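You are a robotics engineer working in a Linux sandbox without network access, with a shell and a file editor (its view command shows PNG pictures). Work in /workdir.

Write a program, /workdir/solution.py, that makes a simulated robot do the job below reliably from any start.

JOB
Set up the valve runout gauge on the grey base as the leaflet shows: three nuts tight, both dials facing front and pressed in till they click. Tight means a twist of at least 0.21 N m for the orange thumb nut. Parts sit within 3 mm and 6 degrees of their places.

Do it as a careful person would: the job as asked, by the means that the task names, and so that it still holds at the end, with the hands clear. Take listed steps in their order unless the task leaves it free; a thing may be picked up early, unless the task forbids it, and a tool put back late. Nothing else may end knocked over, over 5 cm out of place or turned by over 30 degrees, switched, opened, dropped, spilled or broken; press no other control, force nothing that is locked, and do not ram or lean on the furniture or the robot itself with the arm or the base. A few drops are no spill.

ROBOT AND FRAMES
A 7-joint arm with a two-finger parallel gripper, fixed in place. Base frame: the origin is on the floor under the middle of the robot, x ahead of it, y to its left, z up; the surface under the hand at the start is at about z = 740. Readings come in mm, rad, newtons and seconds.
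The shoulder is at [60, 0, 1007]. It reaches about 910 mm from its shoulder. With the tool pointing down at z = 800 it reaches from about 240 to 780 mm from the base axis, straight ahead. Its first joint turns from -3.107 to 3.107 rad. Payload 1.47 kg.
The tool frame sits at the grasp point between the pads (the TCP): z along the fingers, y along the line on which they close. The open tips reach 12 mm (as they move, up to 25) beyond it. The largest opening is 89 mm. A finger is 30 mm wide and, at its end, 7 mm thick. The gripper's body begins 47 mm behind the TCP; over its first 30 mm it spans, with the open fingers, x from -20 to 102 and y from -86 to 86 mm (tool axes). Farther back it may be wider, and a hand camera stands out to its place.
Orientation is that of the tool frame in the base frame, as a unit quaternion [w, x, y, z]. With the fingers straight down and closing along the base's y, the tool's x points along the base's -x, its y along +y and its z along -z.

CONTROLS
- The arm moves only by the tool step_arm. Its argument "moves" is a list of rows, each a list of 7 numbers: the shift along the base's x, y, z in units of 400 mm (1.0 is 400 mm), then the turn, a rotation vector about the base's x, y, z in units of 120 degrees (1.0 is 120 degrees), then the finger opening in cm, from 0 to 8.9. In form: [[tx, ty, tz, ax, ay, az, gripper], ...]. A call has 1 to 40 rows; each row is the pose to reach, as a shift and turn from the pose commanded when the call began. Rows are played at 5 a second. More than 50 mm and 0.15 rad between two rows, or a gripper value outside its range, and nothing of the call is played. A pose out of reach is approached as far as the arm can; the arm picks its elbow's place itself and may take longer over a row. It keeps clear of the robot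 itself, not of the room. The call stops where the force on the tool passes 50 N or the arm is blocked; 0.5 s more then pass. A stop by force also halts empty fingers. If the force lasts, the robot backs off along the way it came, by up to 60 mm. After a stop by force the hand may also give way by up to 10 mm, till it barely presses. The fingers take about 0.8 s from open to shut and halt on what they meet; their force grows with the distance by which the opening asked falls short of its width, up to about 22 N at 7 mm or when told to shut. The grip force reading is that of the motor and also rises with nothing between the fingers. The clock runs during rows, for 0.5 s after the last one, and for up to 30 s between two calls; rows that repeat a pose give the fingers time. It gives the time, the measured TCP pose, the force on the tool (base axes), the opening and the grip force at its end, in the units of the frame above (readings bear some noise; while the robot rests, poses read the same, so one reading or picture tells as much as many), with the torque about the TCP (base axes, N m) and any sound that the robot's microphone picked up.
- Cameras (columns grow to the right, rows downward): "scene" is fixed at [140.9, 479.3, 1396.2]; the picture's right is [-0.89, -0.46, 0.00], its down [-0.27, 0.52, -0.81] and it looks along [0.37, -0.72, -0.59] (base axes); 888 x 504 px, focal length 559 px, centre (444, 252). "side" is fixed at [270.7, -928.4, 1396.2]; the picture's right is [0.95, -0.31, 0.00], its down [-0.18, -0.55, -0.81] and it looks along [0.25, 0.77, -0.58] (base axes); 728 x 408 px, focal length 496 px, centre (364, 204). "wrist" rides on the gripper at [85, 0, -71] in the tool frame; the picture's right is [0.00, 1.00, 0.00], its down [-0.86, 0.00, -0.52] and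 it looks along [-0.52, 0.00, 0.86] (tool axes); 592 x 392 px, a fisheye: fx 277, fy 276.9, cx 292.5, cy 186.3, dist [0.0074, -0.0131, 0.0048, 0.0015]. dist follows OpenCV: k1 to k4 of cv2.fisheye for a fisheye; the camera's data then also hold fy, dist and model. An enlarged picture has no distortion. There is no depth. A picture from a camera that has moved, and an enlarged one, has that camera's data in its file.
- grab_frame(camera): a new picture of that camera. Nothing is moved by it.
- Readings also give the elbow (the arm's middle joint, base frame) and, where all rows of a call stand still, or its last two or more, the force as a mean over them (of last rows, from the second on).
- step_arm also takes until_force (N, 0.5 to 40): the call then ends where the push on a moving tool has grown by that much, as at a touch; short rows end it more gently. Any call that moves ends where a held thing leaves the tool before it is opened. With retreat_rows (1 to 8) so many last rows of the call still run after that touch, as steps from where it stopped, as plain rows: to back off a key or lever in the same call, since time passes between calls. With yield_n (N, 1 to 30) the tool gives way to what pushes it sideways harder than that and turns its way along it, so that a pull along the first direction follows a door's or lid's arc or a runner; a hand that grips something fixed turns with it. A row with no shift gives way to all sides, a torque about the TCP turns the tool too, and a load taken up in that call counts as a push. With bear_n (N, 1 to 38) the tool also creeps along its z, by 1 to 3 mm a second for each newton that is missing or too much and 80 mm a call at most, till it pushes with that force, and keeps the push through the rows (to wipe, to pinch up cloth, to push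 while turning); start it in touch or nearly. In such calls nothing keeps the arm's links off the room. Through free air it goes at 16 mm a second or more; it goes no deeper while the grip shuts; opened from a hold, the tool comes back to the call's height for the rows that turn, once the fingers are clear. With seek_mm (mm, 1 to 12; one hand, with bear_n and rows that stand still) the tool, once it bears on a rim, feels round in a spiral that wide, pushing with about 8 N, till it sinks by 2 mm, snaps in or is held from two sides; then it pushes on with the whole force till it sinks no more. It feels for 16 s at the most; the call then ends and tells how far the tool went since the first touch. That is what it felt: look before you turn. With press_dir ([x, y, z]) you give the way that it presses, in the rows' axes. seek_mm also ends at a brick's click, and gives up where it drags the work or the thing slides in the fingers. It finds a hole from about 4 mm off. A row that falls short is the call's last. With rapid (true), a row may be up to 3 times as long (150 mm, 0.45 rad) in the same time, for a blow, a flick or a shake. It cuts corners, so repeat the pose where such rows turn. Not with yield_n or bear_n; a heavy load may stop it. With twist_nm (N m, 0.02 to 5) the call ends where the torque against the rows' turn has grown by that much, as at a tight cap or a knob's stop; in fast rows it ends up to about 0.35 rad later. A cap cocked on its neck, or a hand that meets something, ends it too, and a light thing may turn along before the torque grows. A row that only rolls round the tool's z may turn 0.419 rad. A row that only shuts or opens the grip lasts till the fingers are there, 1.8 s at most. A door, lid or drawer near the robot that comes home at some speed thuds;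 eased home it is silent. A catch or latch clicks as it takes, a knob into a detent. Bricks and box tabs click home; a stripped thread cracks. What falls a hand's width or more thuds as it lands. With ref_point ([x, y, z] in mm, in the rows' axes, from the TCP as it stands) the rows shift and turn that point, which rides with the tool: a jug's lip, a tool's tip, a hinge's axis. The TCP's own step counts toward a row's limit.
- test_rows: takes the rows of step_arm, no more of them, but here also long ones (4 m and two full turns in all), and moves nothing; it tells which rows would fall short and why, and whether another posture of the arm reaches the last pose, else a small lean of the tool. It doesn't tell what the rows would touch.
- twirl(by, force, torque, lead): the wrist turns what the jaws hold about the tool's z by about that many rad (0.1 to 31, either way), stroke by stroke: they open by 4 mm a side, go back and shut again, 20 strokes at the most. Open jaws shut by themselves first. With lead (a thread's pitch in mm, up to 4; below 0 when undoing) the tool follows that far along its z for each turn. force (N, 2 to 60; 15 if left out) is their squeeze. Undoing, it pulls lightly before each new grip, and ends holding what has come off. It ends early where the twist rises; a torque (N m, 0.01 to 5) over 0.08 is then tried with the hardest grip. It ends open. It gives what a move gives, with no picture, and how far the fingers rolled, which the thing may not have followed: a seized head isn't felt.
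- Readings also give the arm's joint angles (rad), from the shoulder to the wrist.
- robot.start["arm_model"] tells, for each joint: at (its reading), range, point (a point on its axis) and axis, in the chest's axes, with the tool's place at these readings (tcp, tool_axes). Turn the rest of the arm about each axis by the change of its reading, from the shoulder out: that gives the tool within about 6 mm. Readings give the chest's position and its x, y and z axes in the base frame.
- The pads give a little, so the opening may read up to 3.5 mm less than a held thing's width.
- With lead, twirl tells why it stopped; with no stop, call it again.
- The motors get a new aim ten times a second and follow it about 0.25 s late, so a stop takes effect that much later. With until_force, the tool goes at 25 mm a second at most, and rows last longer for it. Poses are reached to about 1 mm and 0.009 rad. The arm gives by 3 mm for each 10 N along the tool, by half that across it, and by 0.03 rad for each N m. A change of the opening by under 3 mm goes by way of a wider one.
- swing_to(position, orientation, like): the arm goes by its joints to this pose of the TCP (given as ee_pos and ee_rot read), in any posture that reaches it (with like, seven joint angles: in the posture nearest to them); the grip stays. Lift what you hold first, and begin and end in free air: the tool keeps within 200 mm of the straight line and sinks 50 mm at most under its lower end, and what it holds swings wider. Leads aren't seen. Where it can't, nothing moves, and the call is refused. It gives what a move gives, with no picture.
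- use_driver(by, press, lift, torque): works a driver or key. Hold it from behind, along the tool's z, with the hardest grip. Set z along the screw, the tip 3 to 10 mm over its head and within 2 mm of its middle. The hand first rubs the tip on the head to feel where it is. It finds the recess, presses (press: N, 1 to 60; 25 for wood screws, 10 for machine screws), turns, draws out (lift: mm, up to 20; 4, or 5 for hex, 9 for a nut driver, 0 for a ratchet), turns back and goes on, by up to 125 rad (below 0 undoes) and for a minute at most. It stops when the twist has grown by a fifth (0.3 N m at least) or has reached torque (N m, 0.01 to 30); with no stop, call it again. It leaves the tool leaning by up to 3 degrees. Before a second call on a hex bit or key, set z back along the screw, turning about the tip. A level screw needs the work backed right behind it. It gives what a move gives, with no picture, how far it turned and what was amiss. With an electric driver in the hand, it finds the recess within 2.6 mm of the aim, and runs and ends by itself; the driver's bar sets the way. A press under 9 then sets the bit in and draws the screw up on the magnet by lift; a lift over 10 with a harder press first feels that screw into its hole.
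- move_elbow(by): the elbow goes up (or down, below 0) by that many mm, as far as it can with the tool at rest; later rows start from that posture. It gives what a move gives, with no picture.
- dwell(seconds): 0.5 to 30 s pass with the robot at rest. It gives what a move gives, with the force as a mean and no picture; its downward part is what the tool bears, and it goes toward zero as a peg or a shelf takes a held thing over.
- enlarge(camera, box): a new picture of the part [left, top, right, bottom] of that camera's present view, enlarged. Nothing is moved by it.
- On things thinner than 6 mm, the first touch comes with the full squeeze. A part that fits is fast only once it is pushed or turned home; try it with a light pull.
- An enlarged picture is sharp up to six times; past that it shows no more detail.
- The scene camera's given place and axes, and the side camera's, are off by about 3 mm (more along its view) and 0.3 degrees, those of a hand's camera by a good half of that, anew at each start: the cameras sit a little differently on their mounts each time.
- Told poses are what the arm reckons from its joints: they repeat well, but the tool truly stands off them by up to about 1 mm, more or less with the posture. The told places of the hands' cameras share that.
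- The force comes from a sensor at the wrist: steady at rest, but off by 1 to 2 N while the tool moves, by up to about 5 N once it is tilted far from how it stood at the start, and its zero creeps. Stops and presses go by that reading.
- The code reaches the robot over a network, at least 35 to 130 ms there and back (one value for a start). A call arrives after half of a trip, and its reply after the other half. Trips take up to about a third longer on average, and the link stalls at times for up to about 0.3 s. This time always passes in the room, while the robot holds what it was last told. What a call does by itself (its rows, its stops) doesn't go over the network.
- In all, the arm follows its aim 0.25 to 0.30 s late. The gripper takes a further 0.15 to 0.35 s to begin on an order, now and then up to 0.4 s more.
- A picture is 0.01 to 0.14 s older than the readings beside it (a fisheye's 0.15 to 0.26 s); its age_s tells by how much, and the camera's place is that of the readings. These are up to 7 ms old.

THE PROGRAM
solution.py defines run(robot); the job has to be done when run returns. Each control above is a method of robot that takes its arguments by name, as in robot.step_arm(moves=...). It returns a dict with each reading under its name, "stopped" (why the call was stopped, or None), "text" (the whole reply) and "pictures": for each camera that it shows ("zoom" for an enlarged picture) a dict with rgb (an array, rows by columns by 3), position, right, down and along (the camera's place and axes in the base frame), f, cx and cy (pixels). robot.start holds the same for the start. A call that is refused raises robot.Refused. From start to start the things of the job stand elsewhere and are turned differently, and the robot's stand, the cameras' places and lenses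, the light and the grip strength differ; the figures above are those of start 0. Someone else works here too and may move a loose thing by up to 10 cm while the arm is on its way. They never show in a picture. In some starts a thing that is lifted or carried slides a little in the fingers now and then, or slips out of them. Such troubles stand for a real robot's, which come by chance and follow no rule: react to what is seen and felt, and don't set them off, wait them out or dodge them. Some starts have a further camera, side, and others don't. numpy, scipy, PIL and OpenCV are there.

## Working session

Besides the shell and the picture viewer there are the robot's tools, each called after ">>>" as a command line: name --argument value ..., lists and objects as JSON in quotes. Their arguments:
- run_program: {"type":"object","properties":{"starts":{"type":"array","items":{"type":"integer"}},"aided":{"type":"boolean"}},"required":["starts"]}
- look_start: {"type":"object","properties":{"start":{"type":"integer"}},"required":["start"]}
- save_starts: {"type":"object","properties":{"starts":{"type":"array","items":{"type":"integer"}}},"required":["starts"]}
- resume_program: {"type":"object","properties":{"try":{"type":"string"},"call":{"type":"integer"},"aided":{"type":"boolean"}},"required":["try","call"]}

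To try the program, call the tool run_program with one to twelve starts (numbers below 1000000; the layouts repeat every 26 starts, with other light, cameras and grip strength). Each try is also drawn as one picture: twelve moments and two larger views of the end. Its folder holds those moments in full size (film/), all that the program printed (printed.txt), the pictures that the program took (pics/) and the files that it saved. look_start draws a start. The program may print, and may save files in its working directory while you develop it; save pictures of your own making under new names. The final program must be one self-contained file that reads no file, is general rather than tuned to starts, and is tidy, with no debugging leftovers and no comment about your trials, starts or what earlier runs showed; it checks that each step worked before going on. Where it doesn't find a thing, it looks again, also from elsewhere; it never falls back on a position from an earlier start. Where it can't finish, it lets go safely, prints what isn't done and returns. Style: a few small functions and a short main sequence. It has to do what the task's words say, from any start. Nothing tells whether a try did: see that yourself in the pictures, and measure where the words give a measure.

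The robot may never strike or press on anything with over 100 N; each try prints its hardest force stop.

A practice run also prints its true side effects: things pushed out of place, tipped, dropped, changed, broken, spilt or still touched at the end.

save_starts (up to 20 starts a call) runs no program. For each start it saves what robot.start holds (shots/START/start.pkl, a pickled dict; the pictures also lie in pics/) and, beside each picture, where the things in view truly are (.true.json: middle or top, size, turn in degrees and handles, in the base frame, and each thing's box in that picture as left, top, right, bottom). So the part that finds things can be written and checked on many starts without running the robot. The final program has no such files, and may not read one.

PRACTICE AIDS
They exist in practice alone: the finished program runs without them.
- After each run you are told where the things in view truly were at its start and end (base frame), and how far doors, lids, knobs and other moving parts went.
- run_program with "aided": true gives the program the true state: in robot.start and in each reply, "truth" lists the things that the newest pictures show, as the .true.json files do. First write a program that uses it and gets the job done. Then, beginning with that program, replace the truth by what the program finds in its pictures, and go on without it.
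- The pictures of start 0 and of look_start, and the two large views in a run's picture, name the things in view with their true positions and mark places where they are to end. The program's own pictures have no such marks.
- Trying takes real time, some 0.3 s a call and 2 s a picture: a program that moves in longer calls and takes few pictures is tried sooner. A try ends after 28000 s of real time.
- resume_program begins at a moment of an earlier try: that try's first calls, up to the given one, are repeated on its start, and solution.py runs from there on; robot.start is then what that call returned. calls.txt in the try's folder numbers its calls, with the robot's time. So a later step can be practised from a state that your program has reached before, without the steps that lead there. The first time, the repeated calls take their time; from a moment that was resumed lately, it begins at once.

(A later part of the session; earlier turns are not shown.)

View /tmp/a.png

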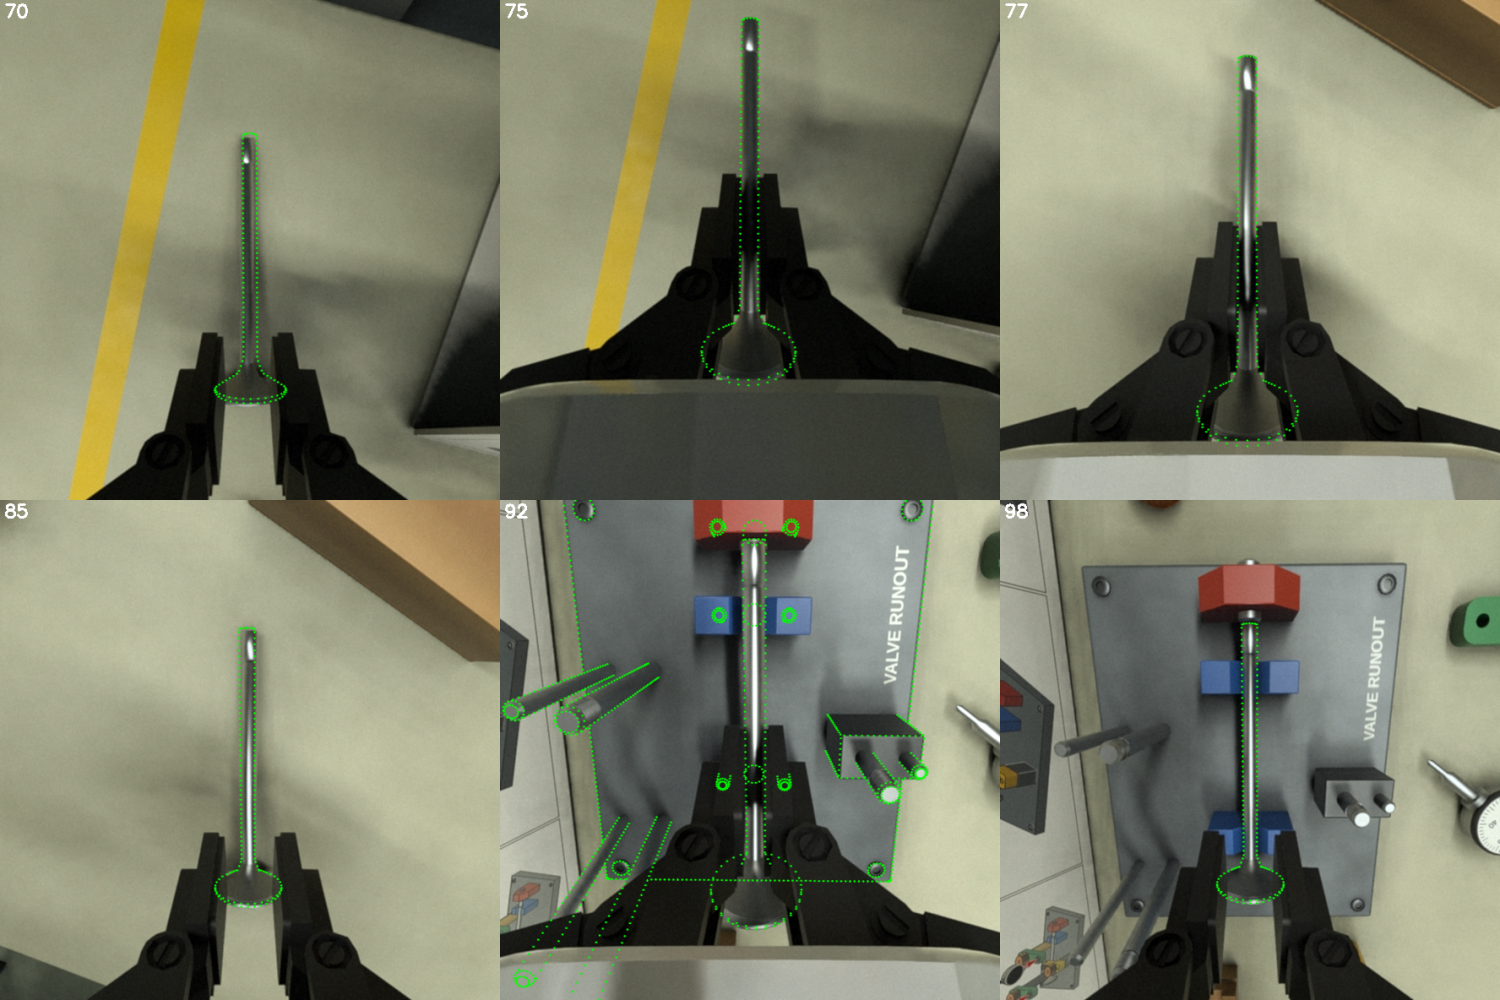

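```bash
cd /workdir; wc -l src/*.py; cat src/a_geom.py src/b_things.py
```

```text
  169 src/a_geom.py
  110 src/b_things.py
  138 src/c_vision.py
  138 src/c_wsearch.py
  124 src/d_arm.py
  205 src/e_plan.py
  138 src/f_hand.py
   95 src/g_survey.py
  230 src/h_work.py
   15 src/z_main.py
 1362 total
"""Builds the valve runout gauge from the loose parts on the bench, in the leaflet's order.

Every thing is a union of convex solids. Its pose is found by fitting the solids' edges to
pictures of the hand camera, on the bench as well as in the hand. Lengths are in mm, poses
are 4 x 4 matrices in the robot's base frame.
"""
import collections
import contextlib
import functools
import itertools
import math
import re

import cv2
import numpy as np
from scipy.optimize import least_squares
from scipy.spatial import ConvexHull, cKDTree
from scipy.spatial.transform import Rotation

X, Y, Z = np.eye(3)
inv, norm = np.linalg.inv, np.linalg.norm


# ---------------------------------------------------------------- poses and shapes

def shift(*offset):
    T = np.eye(4)
    T[:3, 3] = np.hstack(offset)
    return T


def turn(axis, degrees):
    T = np.eye(4)
    T[:3, :3] = cv2.Rodrigues(np.asarray(axis, float) * math.radians(degrees))[0]
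    return T


def apply(T, points):
    return np.asarray(points, float) @ T[:3, :3].T + T[:3, 3]


def rotvec(T):
    return Rotation.from_matrix(T[:3, :3]).as_rotvec()


def nudged(T, delta):
    """T shifted by delta[:3] and turned about its own origin by the vector delta[3:]."""
    moved = shift(T[:3, 3] + delta[:3])
    moved[:3, :3] = cv2.Rodrigues(np.asarray(delta[3:], float))[0] @ T[:3, :3]
    return moved


def difference(A, B):
    """The delta that nudges B into A."""
    return np.r_[A[:3, 3] - B[:3, 3], rotvec(A @ inv(B))]


def box(xs, ys, zs, corner=0):
    """Corner points of a box whose upright edges may be rounded."""
    arc = np.radians(np.arange(0, 91, 15))
    outline = [(x - sx * corner * (1 - math.cos(a)), y - sy * corner * (1 - math.sin(a)))
               for x, sx in zip(xs, (-1, 1)) for y, sy in zip(ys, (-1, 1)) for a in arc]
    return np.array([(x, y, z) for x, y in outline for z in zs], float)


def slab(outline, ys):
    """Corner points of an outline in x and z that is drawn out along y."""
    return np.array([(x, y, z) for x, z in outline for y in ys], float)


def circle(centre, axis, radius, count=None):
    count = count or (16 if radius < 6 else 32)
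    angle = (np.arange(count) + 0.5) * 2 * np.pi / count
    u, v = np.roll(axis, 1), np.roll(axis, 2)
    return centre + radius * (1 + 3.3 / count ** 2) * (
        np.outer(np.cos(angle), u) + np.outer(np.sin(angle), v))


def rod(foot, axis, *profile):
    """Corner points of a turned piece, given as (height, radius) pairs."""
    count = 16 if max(r for _, r in profile) < 6 else 32
    return np.vstack([circle(np.add(foot, h * axis), axis, r, count) for h, r in profile])


def thinned(points, spacing):
    return points[np.unique((points / spacing).round(), axis=0, return_index=True)[1]]


class Shape:
    """Convex solids and circular marks (centre, normal, radius), sampled along their edges.

    glint is the width of the highlights on a shiny thing, which aren't edges.
    """

    def __init__(self, solids, marks=(), spacing=2.5, glint=0.0):
        self.glint = glint
        self.hulls = [ConvexHull(points) for points in solids]
        self.planes = [np.unique(h.equations.round(5), axis=0) for h in self.hulls]
        self.corners = [h.points[h.vertices] for h in self.hulls]
        rows = []
        for hull in self.hulls:
            for a, b, n1, n2 in self.hull_edges(hull):
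                count = max(1, round(norm(b - a) / spacing))
                weight, crease = norm(b - a) / count / spacing, n1 @ n2 < 0.8
                rows += [np.r_[a + (b - a) * (k + 0.5) / count, (b - a) / norm(b - a), n1, n2,
                               weight, crease] for k in range(count)]
        rows = np.array(rows)
        rows = rows[sum(self.depth(p, rows[:, :3]) < 0.02 for p in self.planes) < 2]
        for centre, normal, radius in marks:
            points = circle(centre, normal, radius, 16)
            points = centre + (points - centre) * radius / norm(points[0] - centre)
            rows = np.vstack([rows] + [np.r_[p, np.cross(normal, p - centre) / radius, normal,
                                             normal, 1, 1] for p in points])
        self.points, self.tangents, self.left, self.right = np.split(rows[:, :12], 4, axis=1)
        self.weights, self.creases = rows[:, 12], rows[:, 13] > 0
        self.vertices = np.vstack(self.corners)
        self.centre = (self.vertices.min(0) + self.vertices.max(0)) / 2
        self.radius = norm(self.vertices - self.centre, axis=1).max()
        faces = np.vstack([self.scatter(h.points[corners], 2 * spacing)
                           for h in self.hulls for corners in h.simplices])
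        self.skin = np.vstack([thinned(self.points, spacing), thinned(faces, 2 * spacing)])

    @staticmethod
    def scatter(triangle, spacing):
        count = math.ceil(norm(triangle - np.roll(triangle, 1, 0), axis=1).max() / spacing)
        a, b = np.triu_indices(count + 1)
        return np.c_[a, b - a, count - b] @ triangle / count

    @staticmethod
    def hull_edges(hull):
        for i, near in enumerate(hull.neighbors):
            for j in near[near > i]:
                n1, n2 = hull.equations[i, :3], hull.equations[j, :3]
                if n1 @ n2 < 0.9999:
                    a, b = hull.points[np.intersect1d(hull.simplices[i], hull.simplices[j])]
                    yield a, b, n1, n2

    @staticmethod
    def depth(planes, points):
        return (points @ planes[:, :3].T + planes[:, 3]).max(1)

    def holds(self, points, margin=0.0):
        return np.any([self.depth(planes, points) < margin for planes in self.planes], axis=0)

    def near_sight(self, eye, points):
        rays = (points - eye) / norm(points - eye, axis=1, keepdims=True)
        return (norm(self.centre - eye) ** 2 - (rays @ (self.centre - eye)) ** 2 < self.radius ** 2).any()

    def hides(self, eye, points, margin=-0.1):
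        """Whether the shape, grown by margin, lies between eye and each point (own frame)."""
        hidden = np.zeros(len(points), bool)
        for planes in self.planes if self.near_sight(eye, points) else ():
            start = planes[:, :3] @ eye + planes[:, 3] - margin
            slope = (points - eye) @ planes[:, :3].T
            cut = -start / np.where(abs(slope) < 1e-9, 1e-9, slope)
            enter = np.where(slope < 0, cut, 0).max(1)
            leave = np.where(slope >= 0, cut, 1).min(1)
            hidden |= enter < leave
        return hidden

    def facing(self, eye):
        """Indices of the edge samples that are turned toward eye (own frame)."""
        sight = eye - self.points
        a, b = (sight * self.left).sum(1) > 0, (sight * self.right).sum(1) > 0
        return np.flatnonzero((a != b) | (a & self.creases))

    def outline(self, eye):
        shown = self.facing(eye)
        return shown[~self.hides(eye, self.points[shown])]


# ---------------------------------------------------------------- the things of the job

def pin(x, y, bottom, top, radius, bevel=1.0):
    return rod((x, y, 0), Z, (bottom, radius), (top - bevel, radius), (top, radius - bevel))


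def both_halves(outline, ys):
    return [slab([(side * x, z) for x, z in outline], ys) for side in (-1, 1)]


BENCH = 740.0
PLATE = np.vstack([box((-77 + i, 83 - i), (-134 + i, 66 - i), (-d, d - 16), 1.8 - i)
                   for i, d in ((0, 1.75), (0.23, 0.88), (0.88, 0.23), (1.75, 0))])
SHAPES = {
    "base": Shape(
        [PLATE, box((-70, -36), (-32.5, -13.5), (0, 29.7)),
         pin(-63, -23, 29.7, 44, 3), pin(-46, -23, 29.7, 59.5, 4),
         pin(48, 27, 0, 92, 4), pin(69, 27, 0, 83, 3),
         pin(48, -54, 0, 78, 4), pin(69, -54, 0, 69, 3)]
        + [pin(x, y, 0, 12, 3) for x in (-15, 15) for y in (0, -80, -115)]
        + [pin(x, y, 0, 2, 4.5, 0) for x in (-67, 73) for y in (-124, 56)],
        [((0, y, 0.3), Z, 5) for y in (0, -80, -115)]),
    "leaflet": Shape([apply(turn(Y, 29), box((0, 1.5), (-210, 210), (1, 304)))], spacing=5),
    "holder": Shape([box((-24, 24), (-60, 60), (0, 46), 1.5)],
                    [((0, y, z), Z, r) for y in (-34, 34) for z, r in ((46, 5.6), (45, 4.5))]),
    "rest": Shape([box((-14, 14), (-50, 50), (0, 12))]
                  + [box(xs, ys, (12, 27)) for xs in ((-14, -4), (4, 14))
                     for ys in ((-48, -38), (32, 42))]),
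    "vee": Shape(both_halves([(0, 0), (22, 0), (22, 30), (9, 30), (0, 21)], (-7, 7))),
    "stop": Shape([slab([(-22, 0), (22, 0), (22, 24), (10, 38), (-10, 38), (-22, 24)], (-7, 7)),
                   rod((0, 0, 26), Y, (-11.5, 4), (-10.5, 5), (10.5, 5), (11.5, 4))]),
    "valve": Shape([rod((0, 0, 0), Y, (-65, 3.5), (47.5, 3.5)),
                    rod((0, 0, 0), Y, (47.5, 3.5), (55, 6.3)),
                    rod((0, 0, 0), Y, (55, 6.3), (61, 15), (62.6, 18), (63.6, 18), (65, 17))], glint=3),
    "roller": Shape([box((-25, 12), (-10, 10), (0, 18), 4.3),
                     box((11, 51), (5.6, 9.1), (6.8, 17)), box((11, 51), (-9.1, -5.6), (6.8, 17)),
                     rod((46, 0, 11), Y, (-4.9, 11), (4.9, 11))],
                    [((x, 0, z), n, r) for x, r in ((0, 4.5), (-17, 3.5))
                     for z, n in ((18, Z), (0, -Z))]),
    "nut": Shape([rod((0, 0, 0), Z, (0, 14), (16, 14))],
                 [((0, 0, 16), Z, 4.2), ((0, 0, 0), -Z, 4.2)]),
    "black": Shape([rod((0, 0, 0), Z, (0, 10), (66, 10))], [((0, 0, 66), Z, 6)]),
    "brass": Shape([rod((0, 0, 0), Z, (0, 10), (52, 10))], [((0, 0, 52), Z, 6)]),
    "arm": Shape([box((-60, 30), (-11, 11), (0, 14), 7)],
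                 [((x, 0, z), n, r) for x, r in ((0, 4.5), (21, 3.5)) for z, n in ((14, Z), (0, -Z))]
                 + [((-48, 0, 14), Z, 8), ((-48, 0, 14), Z, 6), ((-48, 0, 0), -Z, 4.5)]),
    "dial": Shape([rod((0, 0, 0), X, (-9, 20.3), (-8.3, 21), (-5, 21)),
                   rod((0, 0, 0), X, (-5, 19.2), (8.2, 19.2)),
                   rod((0, 0, 0), Z, (-25, 7), (-17, 7)), rod((0, 0, 0), Z, (19, 3), (29, 3)),
                   rod((0, 0, 0), Z, (-48.4, 2), (-44.8, 4), (-25, 4)),
                   rod((0, 0, 0), Z, (-61, 1), (-59, 2), (-48.4, 2))],
                  [((-9, 0, 0), -X, 19.3)]),
}

# Ranges of hue, saturation and brightness, in a picture whose bench has BENCH_COLOUR.
BENCH_COLOUR = (0.62, 0.6, 0.5)
GREY, WOOD = ((-60, 300), (0, 0.13), (0.2, 9)), ((26, 38), (0.27, 0.62), (0.3, 9))
COLOURS = {
    "base": GREY, "leaflet": GREY, "holder": WOOD, "rest": WOOD, "dial": GREY,
    "vee": ((195, 245), (0.15, 1), (0.15, 9)), "arm": ((85, 160), (0.14, 1), (0.15, 9)),
    "stop": ((-15, 16), (0.33, 1), (0.15, 9)), "nut": ((15, 29), (0.42, 1), (0.3, 9)),
    "roller": ((36, 54), (0.42, 1), (0.3, 9)), "brass": ((30, 62), (0.36, 1), (0.2, 9)),
    "black": ((-60, 300), (0, 0.45), (0, 0.48)), "valve": ((-60, 300), (0, 0.3), (0, 0.62))}

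# The turns that leave a thing looking the same, and the ways it lies on the bench (usual first).
FLIPS = [np.eye(4), turn(Z, 180)]
SPINS = [turn(Z, angle) for angle in range(0, 360, 30)]
TWINS = {kind: [np.eye(4)] for kind in SHAPES}
TWINS.update(vee=FLIPS, stop=FLIPS, holder=FLIPS, valve=[turn(Y, a) for a in range(0, 360, 30)])
UP, ON_END, SIDES = np.eye(4), turn(Y, 90), [turn(X, 90), turn(X, -90)]
LYING = {kind: [UP] for kind in SHAPES}
LYING.update(
    vee=[UP, SIDES[0], ON_END, turn(X, 180)], stop=[UP, turn(X, 78), ON_END, turn(X, 180)],
    roller=[UP, *SIDES, turn(Y, 176)], arm=[UP, *SIDES, turn(X, 180)],
    valve=[turn(X, 6.5), turn(X, -90)],
    dial=[ON_END, turn(Y, -90), turn(X, 72), turn(X, -72)])
for name in ("nut", "black", "brass"):
    TWINS[name], LYING[name] = SPINS, [UP, ON_END]


def laid(kind, lie, heading=0, spot=(0, 0)):
    """The pose of a thing that lies on the bench with its middle over spot."""
    T = turn(Z, heading) @ lie @ shift(-SHAPES[kind].centre)
    return shift(spot, BENCH - apply(T, SHAPES[kind].vertices)[:, 2].min()) @ T


class Thing:
    def __init__(self, kind, pose):
        self.kind, self.shape, self.pose = kind, SHAPES[kind], pose
        self.seated, self.lift = False, 0

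    @property
    def centre(self):
        return apply(self.pose, self.shape.centre)

    @property
    def skin(self):
        return apply(self.pose, self.shape.skin)


# The seats in the leaflet's order: kind, place on the base, and how far the thing slides in.
SEATS = [
    ("stop", (0, -115, 0), 12), ("vee", (0, -80, 0), 12), ("vee", (0, 0, 0), 12),
    ("valve", (0, -37.5, 26), 10), ("roller", (-46, -23, 29.7), 30), ("nut", (-46, -23, 47.7), 12),
    ("black", (48, 27, 0), 92), ("brass", (48, -54, 0), 78),
    ("arm", (48, -54, 52), 26), ("arm", (48, 27, 66), 26),
    ("nut", (48, -54, 66), 12), ("nut", (48, 27, 80), 12),
    ("dial", (0, -54, 91), 36), ("dial", (0, 27, 105), 36)]
```

```bash
cd /workdir; cat src/c_vision.py src/c_wsearch.py
```

```text
# ---------------------------------------------------------------- pictures

class View:
    """An undistorted picture of the hand camera, with the hand's pose and gap at that time."""

    def __init__(self, picture, tool, gap, mount_error, balance=None):
        rgb = cv2.GaussianBlur(picture["rgb"].astype(np.float32), (0, 0), 1.0)
        self.log, self.size = np.log(rgb + 25), np.array(rgb.shape[1::-1])
        self.f, self.centre = picture["f"], np.array([picture["cx"], picture["cy"]]) - 0.5
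        self.told = shift(picture["position"])
        axes = np.column_stack([picture[k] for k in ("right", "down", "along")])
        self.told[:3, :3] = Rotation.from_matrix(axes).as_matrix()
        self.pose, self.tool, self.hand = self.told @ mount_error, tool, (fingers(round(gap)), tool)
        self.clear = ~self.silhouette(*self.hand, grown=4)
        self.balance = np.median(rgb[self.clear], axis=0) if balance is None else balance
        self.hsv = cv2.cvtColor((rgb / self.balance * BENCH_COLOUR).astype(np.float32), cv2.COLOR_RGB2HSV)
        self.hsv[..., 0] = (self.hsv[..., 0] + 60) % 360 - 60
        self.hsv[..., 2] /= np.percentile(self.hsv[..., 2][self.clear], 75)

    def project(self, points):
        local = apply(inv(self.pose), points)
        depth = np.maximum(local[..., 2:], 1)
        return self.centre + self.f * local[..., :2] / depth, depth[..., 0]

    def on_level(self, pixels, height):
        """The points at that height which show at the pixels."""
        rays = np.c_[(pixels - self.centre) / self.f, np.ones(len(pixels))] @ self.pose[:3, :3].T
        return self.pose[:3, 3] + rays * (height - self.pose[2, 3]) / np.minimum(rays[:, 2:], -0.05)

    def shows(self, pixels):
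        """Whether the pixels lie in the picture and beside the hand."""
        inside = ((pixels > 2) & (pixels < self.size - 3)).all(-1)
        return inside & self.at(self.clear, pixels)

    def at(self, image, pixels):
        u, v = np.moveaxis(np.clip(pixels + 0.5, 0, self.size - 1).astype(int), -1, 0)
        return image[v, u]

    def silhouette(self, shape, T, grown=0):
        mask = np.zeros(self.size[::-1], np.uint8)
        for corners in shape.corners:
            pixels = np.clip(self.project(apply(T, corners))[0], -9000, 9000)
            cv2.fillConvexPoly(mask, cv2.convexHull(pixels.round().astype(np.int32)), 1)
        return cv2.dilate(mask, np.ones((2 * grown + 1,) * 2)) > 0

    def coloured(self, colour):
        return (cv2.inRange(self.hsv, *np.transpose(colour)) > 0) & self.clear

    def edge_maps(self):
        """For eight directions: how well an edge across that direction shows near each pixel."""
        small = cv2.resize(self.log, None, fx=0.5, fy=0.5, interpolation=cv2.INTER_AREA)
        gy, gx = np.gradient(small, axis=(0, 1))
        twice = ((gx + 1j * gy) ** 2).sum(2)
        slope = np.sqrt(abs(twice))
        strength = np.clip((slope - 0.025) / (slope + 0.05), 0, 1)
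        maps = [strength * np.clip(np.cos(np.angle(twice) - k * np.pi / 4), 0, 1) for k in range(8)]
        return np.array([cv2.GaussianBlur(cv2.dilate(m.astype(np.float32), np.ones((3, 3))), (0, 0), 1)
                         for m in maps])


def sample(image, pixels):
    pixels = pixels.astype(np.float32)
    return cv2.remap(image, pixels[..., 0], pixels[..., 1], cv2.INTER_LINEAR,
                     borderMode=cv2.BORDER_REPLICATE)


def edge_offsets(view, shape, T, reach, blockers):
    """Searches the picture across each visible edge sample, for reach mm to both sides.

    Returns per sample: how a nudge of T moves it across its edge, the offsets and strengths
    of the picture's edges there, its weight and the size of a pixel.
    """
    eye = view.pose[:3, 3]
    shown = shape.outline(apply(inv(T), eye))
    points = apply(T, shape.points[shown])
    pixels = view.project(points)[0]
    keep = ((pixels > 2) & (pixels < view.size - 3)).all(1)
    for other, place in [view.hand, *blockers]:
        keep[keep] = ~other.hides(apply(inv(place), eye), apply(inv(place), points[keep]), 0.3)
    shown, points = shown[keep], points[keep]
    if len(shown) < 8:
        return None
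    tangents = shape.tangents[shown] @ T[:3, :3].T
    across = np.cross(tangents, points - eye)
    seen_length = norm(across, axis=1) / norm(points - eye, axis=1)
    across /= norm(across, axis=1, keepdims=True)
    pixels, depth = view.project(points)
    along = view.project(points + tangents * 0.1)[0] - pixels
    normal = along[:, ::-1] * (1, -1) / (norm(along, axis=1, keepdims=True) + 1e-9)
    pixel = 0.1 / ((view.project(points + across * 0.1)[0] - pixels) * normal).sum(1)
    size = np.median(abs(pixel))
    count = int(np.clip((reach + shape.glint) / size, 3, 60)) + 2
    steps = np.arange(-count, count + 1)
    lines = pixels[:, None] + steps[:, None] * normal[:, None]
    beside = normal[:, None, ::-1] * (1.5, -1.5)
    profile = sum(sample(view.log, lines + k * beside) for k in (-1, 0, 1)) / 3
    if shape.glint:
        profile = cv2.morphologyEx(profile, cv2.MORPH_OPEN, np.ones((1, 2 * round(shape.glint / 2 / size) + 1)))
    slope = norm(profile[:, 2:] - profile[:, :-2], axis=2) / 2
    a, b, c = slope[:, :-2], slope[:, 1:-1], slope[:, 2:]
    peak = (b > a) & (b >= c)
    offsets = steps[2:-2] + np.where(peak, (a - c) / np.minimum(2 * (a - 2 * b + c), -1e-9), 0)
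    strength = peak * np.clip((b - 0.012) / (b + 0.03), 0, 1)
    motion = np.c_[across, np.cross(points - T[:3, 3], across)]
    return motion, offsets * pixel[:, None], strength, shape.weights[shown] * seen_length, abs(pixel)


def fit(shape, guess, views, spread, blockers=(), reaches=(5, 2.5, 1.2, 0.8), axes=np.eye(4)):
    """Moves the shape from guess till its edges lie on those of the pictures.

    spread holds how far it may shift along (mm) and turn about (degrees) the given axes.
    Returns the pose and the share of its visible edges that the pictures bear out.
    """
    frame = np.kron(np.eye(2), axes[:3, :3])
    prior = frame @ np.diag(np.r_[spread[:3], np.radians(spread[3:])] ** -2.0) @ frame.T
    T, share = guess, 0.0
    for reach in reaches:
        found = [f for f in (edge_offsets(v, shape, T, reach, blockers) for v in views) if f]
        if not found:
            return guess, 0.0
        away, delta = difference(T, guess), np.zeros(6)
        for blur in np.linspace(0.6, 0.25, 6) * reach:
            matrix, vector, borne = prior.copy(), -prior @ away, []
            for motion, offsets, strength, weight, pixel in found:
                width = np.maximum(blur, np.maximum(1.2 * pixel, 0.3))[:, None]
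                odds = strength * np.exp(-0.5 * ((offsets - (motion @ delta)[:, None]) / width) ** 2)
                total = odds.sum(1) + 1e-9
                support = total / (total + 0.15)
                trust = weight * support / (3 * width[:, 0]) ** 2
                matrix += motion.T @ (motion * trust[:, None])
                vector += motion.T @ (trust * (odds * offsets).sum(1) / total)
                borne.append((weight @ np.minimum(total / 0.3, 1), weight.sum()))
            delta = np.linalg.solve(matrix, vector)
        T, share = nudged(T, delta), np.divide(*np.sum(borne, axis=0))
    return T, share


# ---------------------------------------------------------------- finding things

FLAT, PROPPED = (5, 5, 0.3, 0.3, 0.3, 6), (5, 5, 6, 10, 10, 8)


def headings(kind, T, count):
    """The pose T turned to count headings, less those that look alike."""
    angles = np.arange(count) * 360 / count
    for twin in TWINS[kind][1:]:
        spin = T @ twin @ inv(T)
        if spin[2, 2] > 0.999:
            angles = angles[angles < (179.9 if spin[0, 0] < -0.999 else 1)]
    return [turn(Z, angle) @ T for angle in angles]


def templates(kind, usual):
    """Poses in which a thing of the kind may lie over the origin."""
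    lies = [laid(kind, lie) for lie in LYING[kind][:1 if usual and kind != "dial" else None]]
    lies += [shift(0, 0, BENCH + 25)] if kind == "valve" else []
    return [T for lie in lies for T in headings(kind, lie, 4 * math.ceil(SHAPES[kind].radius / 5))]


def template_scores(view, shape, T, spots, mask):
    """How well the picture fits the shape at the pose T, shifted to each of the spots."""
    middle = shift(spots.mean(0)) @ T
    shown = shape.facing(apply(inv(middle), view.pose[:3, 3]))
    length = np.cumsum(shape.weights[shown])
    shown = shown[np.searchsorted(length, np.linspace(0.3, length[-1] - 0.3, 48))]
    edge = apply(middle, shape.points[shown])
    along = view.project(edge + shape.tangents[shown] @ T[:3, :3].T)[0] - view.project(edge)[0]
    direction = np.round(np.arctan2(along[:, 0], -along[:, 1]) * 8 / np.pi).astype(int) % 8
    core = apply(T, 0.3 * shape.centre + 0.7 * shape.skin[::len(shape.skin) // 12])
    scores = view.at(mask, view.project(core + spots[:, None])[0]).mean(1) ** 0.5
    good = scores > 0.55
    pixels = view.project(apply(T, shape.points[shown]) + spots[good, None])[0]
    u, v = np.moveaxis(np.clip(pixels / 2 + 0.25, 0, view.size // 2 - 1).astype(int), -1, 0)
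    scores[good] *= np.where(view.shows(pixels), view.edge_maps[direction, v, u], 0.15).mean(1)
    return scores * good


def guesses(kind, view, known, usual):
    """Scored poses at which the picture may show a thing of the kind."""
    shape, mask = SHAPES[kind], view.coloured(COLOURS[kind])
    for thing in known:
        if thing.kind != "rest" and (thing.kind != "base" or usual):
            mask &= ~view.silhouette(thing.shape, thing.pose, 1)
    poses = templates(kind, usual)
    step = max(2.5, shape.radius / 25)
    seeds = cv2.dilate(cv2.morphologyEx(mask.astype(np.uint8), cv2.MORPH_OPEN, np.ones((2, 2))), np.ones((7, 7)))
    spots = view.on_level(np.argwhere(seeds[::2, ::2])[:, ::-1] * 2, apply(poses[0], shape.centre)[2])
    spots = np.unique((spots[(spots[:, 0] > 270) & (spots[:, 0] < 930)] / step).round() * (step, step, 0), axis=0)
    tiles = np.unique(spots // (32 * step), axis=0, return_inverse=True)[1].ravel()
    for tile in set(tiles):
        near = spots[tiles == tile]
        for T in poses if len(near) > 8 else ():
            scores = template_scores(view, shape, T, near, mask)
            yield scores.max(), shift(near[scores.argmax()]) @ T


def solids(things):
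    return [(thing.shape, thing.pose) for thing in things]


def judge(kind, T, views, known, spread, reaches=(5, 2.5, 1.2, 0.8)):
    """Fits a thing of the kind from the guess T; returns how sure it is and its pose."""
    shape = SHAPES[kind]
    T, share = fit(shape, T, views, spread, solids(known), reaches)
    skin, matches = apply(T, shape.skin[::5]), []
    for view in views:
        eye, core = view.pose[:3, 3], 0.25 * apply(T, shape.centre) + 0.75 * skin
        for other, place in solids(known):
            core = core[~other.hides(apply(inv(place), eye), apply(inv(place), core))]
        pixels = view.project(core)[0]
        matches += list(view.at(view.coloured(COLOURS[kind]), pixels[view.shows(pixels)]))
    crossed = sum(other.holds(apply(inv(place), skin), -1.5).mean() for other, place in solids(known))
    sunk = max(0, BENCH - 1.5 - skin[:, 2].min())
    colour = min(1, 2 * sum(matches) / max(len(matches), len(skin) / 2))
    return share * colour ** 0.5 - 3 * crossed - sunk / 20, T


def propped(kind, sure, T, views, known):
    """Tries whether a thing that fits poorly lying flat is propped up on something."""
    shape, tries = SHAPES[kind], [(sure + 0.05, T)]
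    for x, y in ((0, 0), (1, 0), (-1, 0), (0, 1), (0, -1)) if 0.3 < sure < 0.9 else ():
        centre = apply(T, shape.centre)
        tilted = shift(centre) @ turn(T[:3, :3] @ np.roll((x, y, 0), abs(T[2, :3]).argmax() + 1), 14) @ shift(-centre) @ T
        lifted = shift(0, 0, max(0, BENCH - apply(tilted, shape.vertices)[:, 2].min())) @ tilted
        tries.append(judge(kind, lifted, views, known, PROPPED))
    best, T = max(tries, key=lambda f: f[0])
    return max(sure, best - 0.05), T


def best_views(views, point, count=3):
    """The views that show the point best."""
    def worth(view):
        pixel, depth = view.project(point)
        return view.f / depth * (1.5 - abs(pixel - view.centre).max() / view.centre[0])
    return sorted((v for v in views if v.shows(v.project(point)[0])), key=worth)[-count:]


def search(kind, views, known, usual=True, tries=12):
    """The likeliest poses of things of the kind that aren't known yet, as (sureness, pose)."""
    shape, picked, found = SHAPES[kind], [], []
    for score, T in sorted((g for v in views for g in guesses(kind, v, known, usual)), key=lambda g: -g[0]):
        marks = apply(T, shape.vertices[::max(1, len(shape.vertices) // 8)])
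        if len(picked) < tries and score > 0.15 and all(abs(marks - m).max() > 14 for m in picked):
            picked += [apply(T @ twin, shape.vertices[::max(1, len(shape.vertices) // 8)]) for twin in TWINS[kind]]
            tries += len(TWINS[kind]) - 1
            found.append(judge(kind, T, best_views(views, apply(T, shape.centre)), known, FLAT))
    return sorted(found, key=lambda f: -f[0])


def find_leaflet(base, views):
    """The leaflet leans against the wall, somewhere behind the base."""
    places = [base.pose @ shift(x, y, -16) for x in (100, 120) for y in range(-200, 201, 20)]
    fits = [fit(SHAPES["leaflet"], T, views, (10, 10, 0.3, 0.3, 1, 2), reaches=(12, 6, 3, 1.5)) for T in places]
    return Thing("leaflet", max(fits, key=lambda f: f[1])[0])


def calibrate(base, views):
    """Finds how the hand camera sits off its told place, from views of the base from several sides."""
    corners = apply(base.pose, base.shape.corners[0][::8])
    views = [v for v in views if v.shows(v.project(corners)[0]).mean() > 0.7]
    middle = shift(base.shape.centre)
    sightings = [inv(v.pose) @ fit(base.shape, base.pose, [v], (5, 5, 5, 1, 1, 1))[0] @ middle for v in views]

    def misfits(guess):
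        mount, pose = nudged(np.eye(4), guess[:6]), nudged(base.pose, guess[6:])
        misses = [difference(v.told @ mount @ seen, pose @ middle) for v, seen in zip(views, sightings)]
        return np.r_[np.ravel(misses / np.repeat([0.6, 0.005], 3)),
                     guess[:6] / (2, 2, 4, 0.003, 0.003, 0.003),
                     (pose[2, 3] - BENCH - 16) / 0.3, pose[2, :2] / 0.0005]

    best = least_squares(misfits, np.zeros(12), loss="soft_l1", x_scale="jac").x
    base.pose = nudged(base.pose, best[6:])
    return nudged(np.eye(4), best[:6])
```

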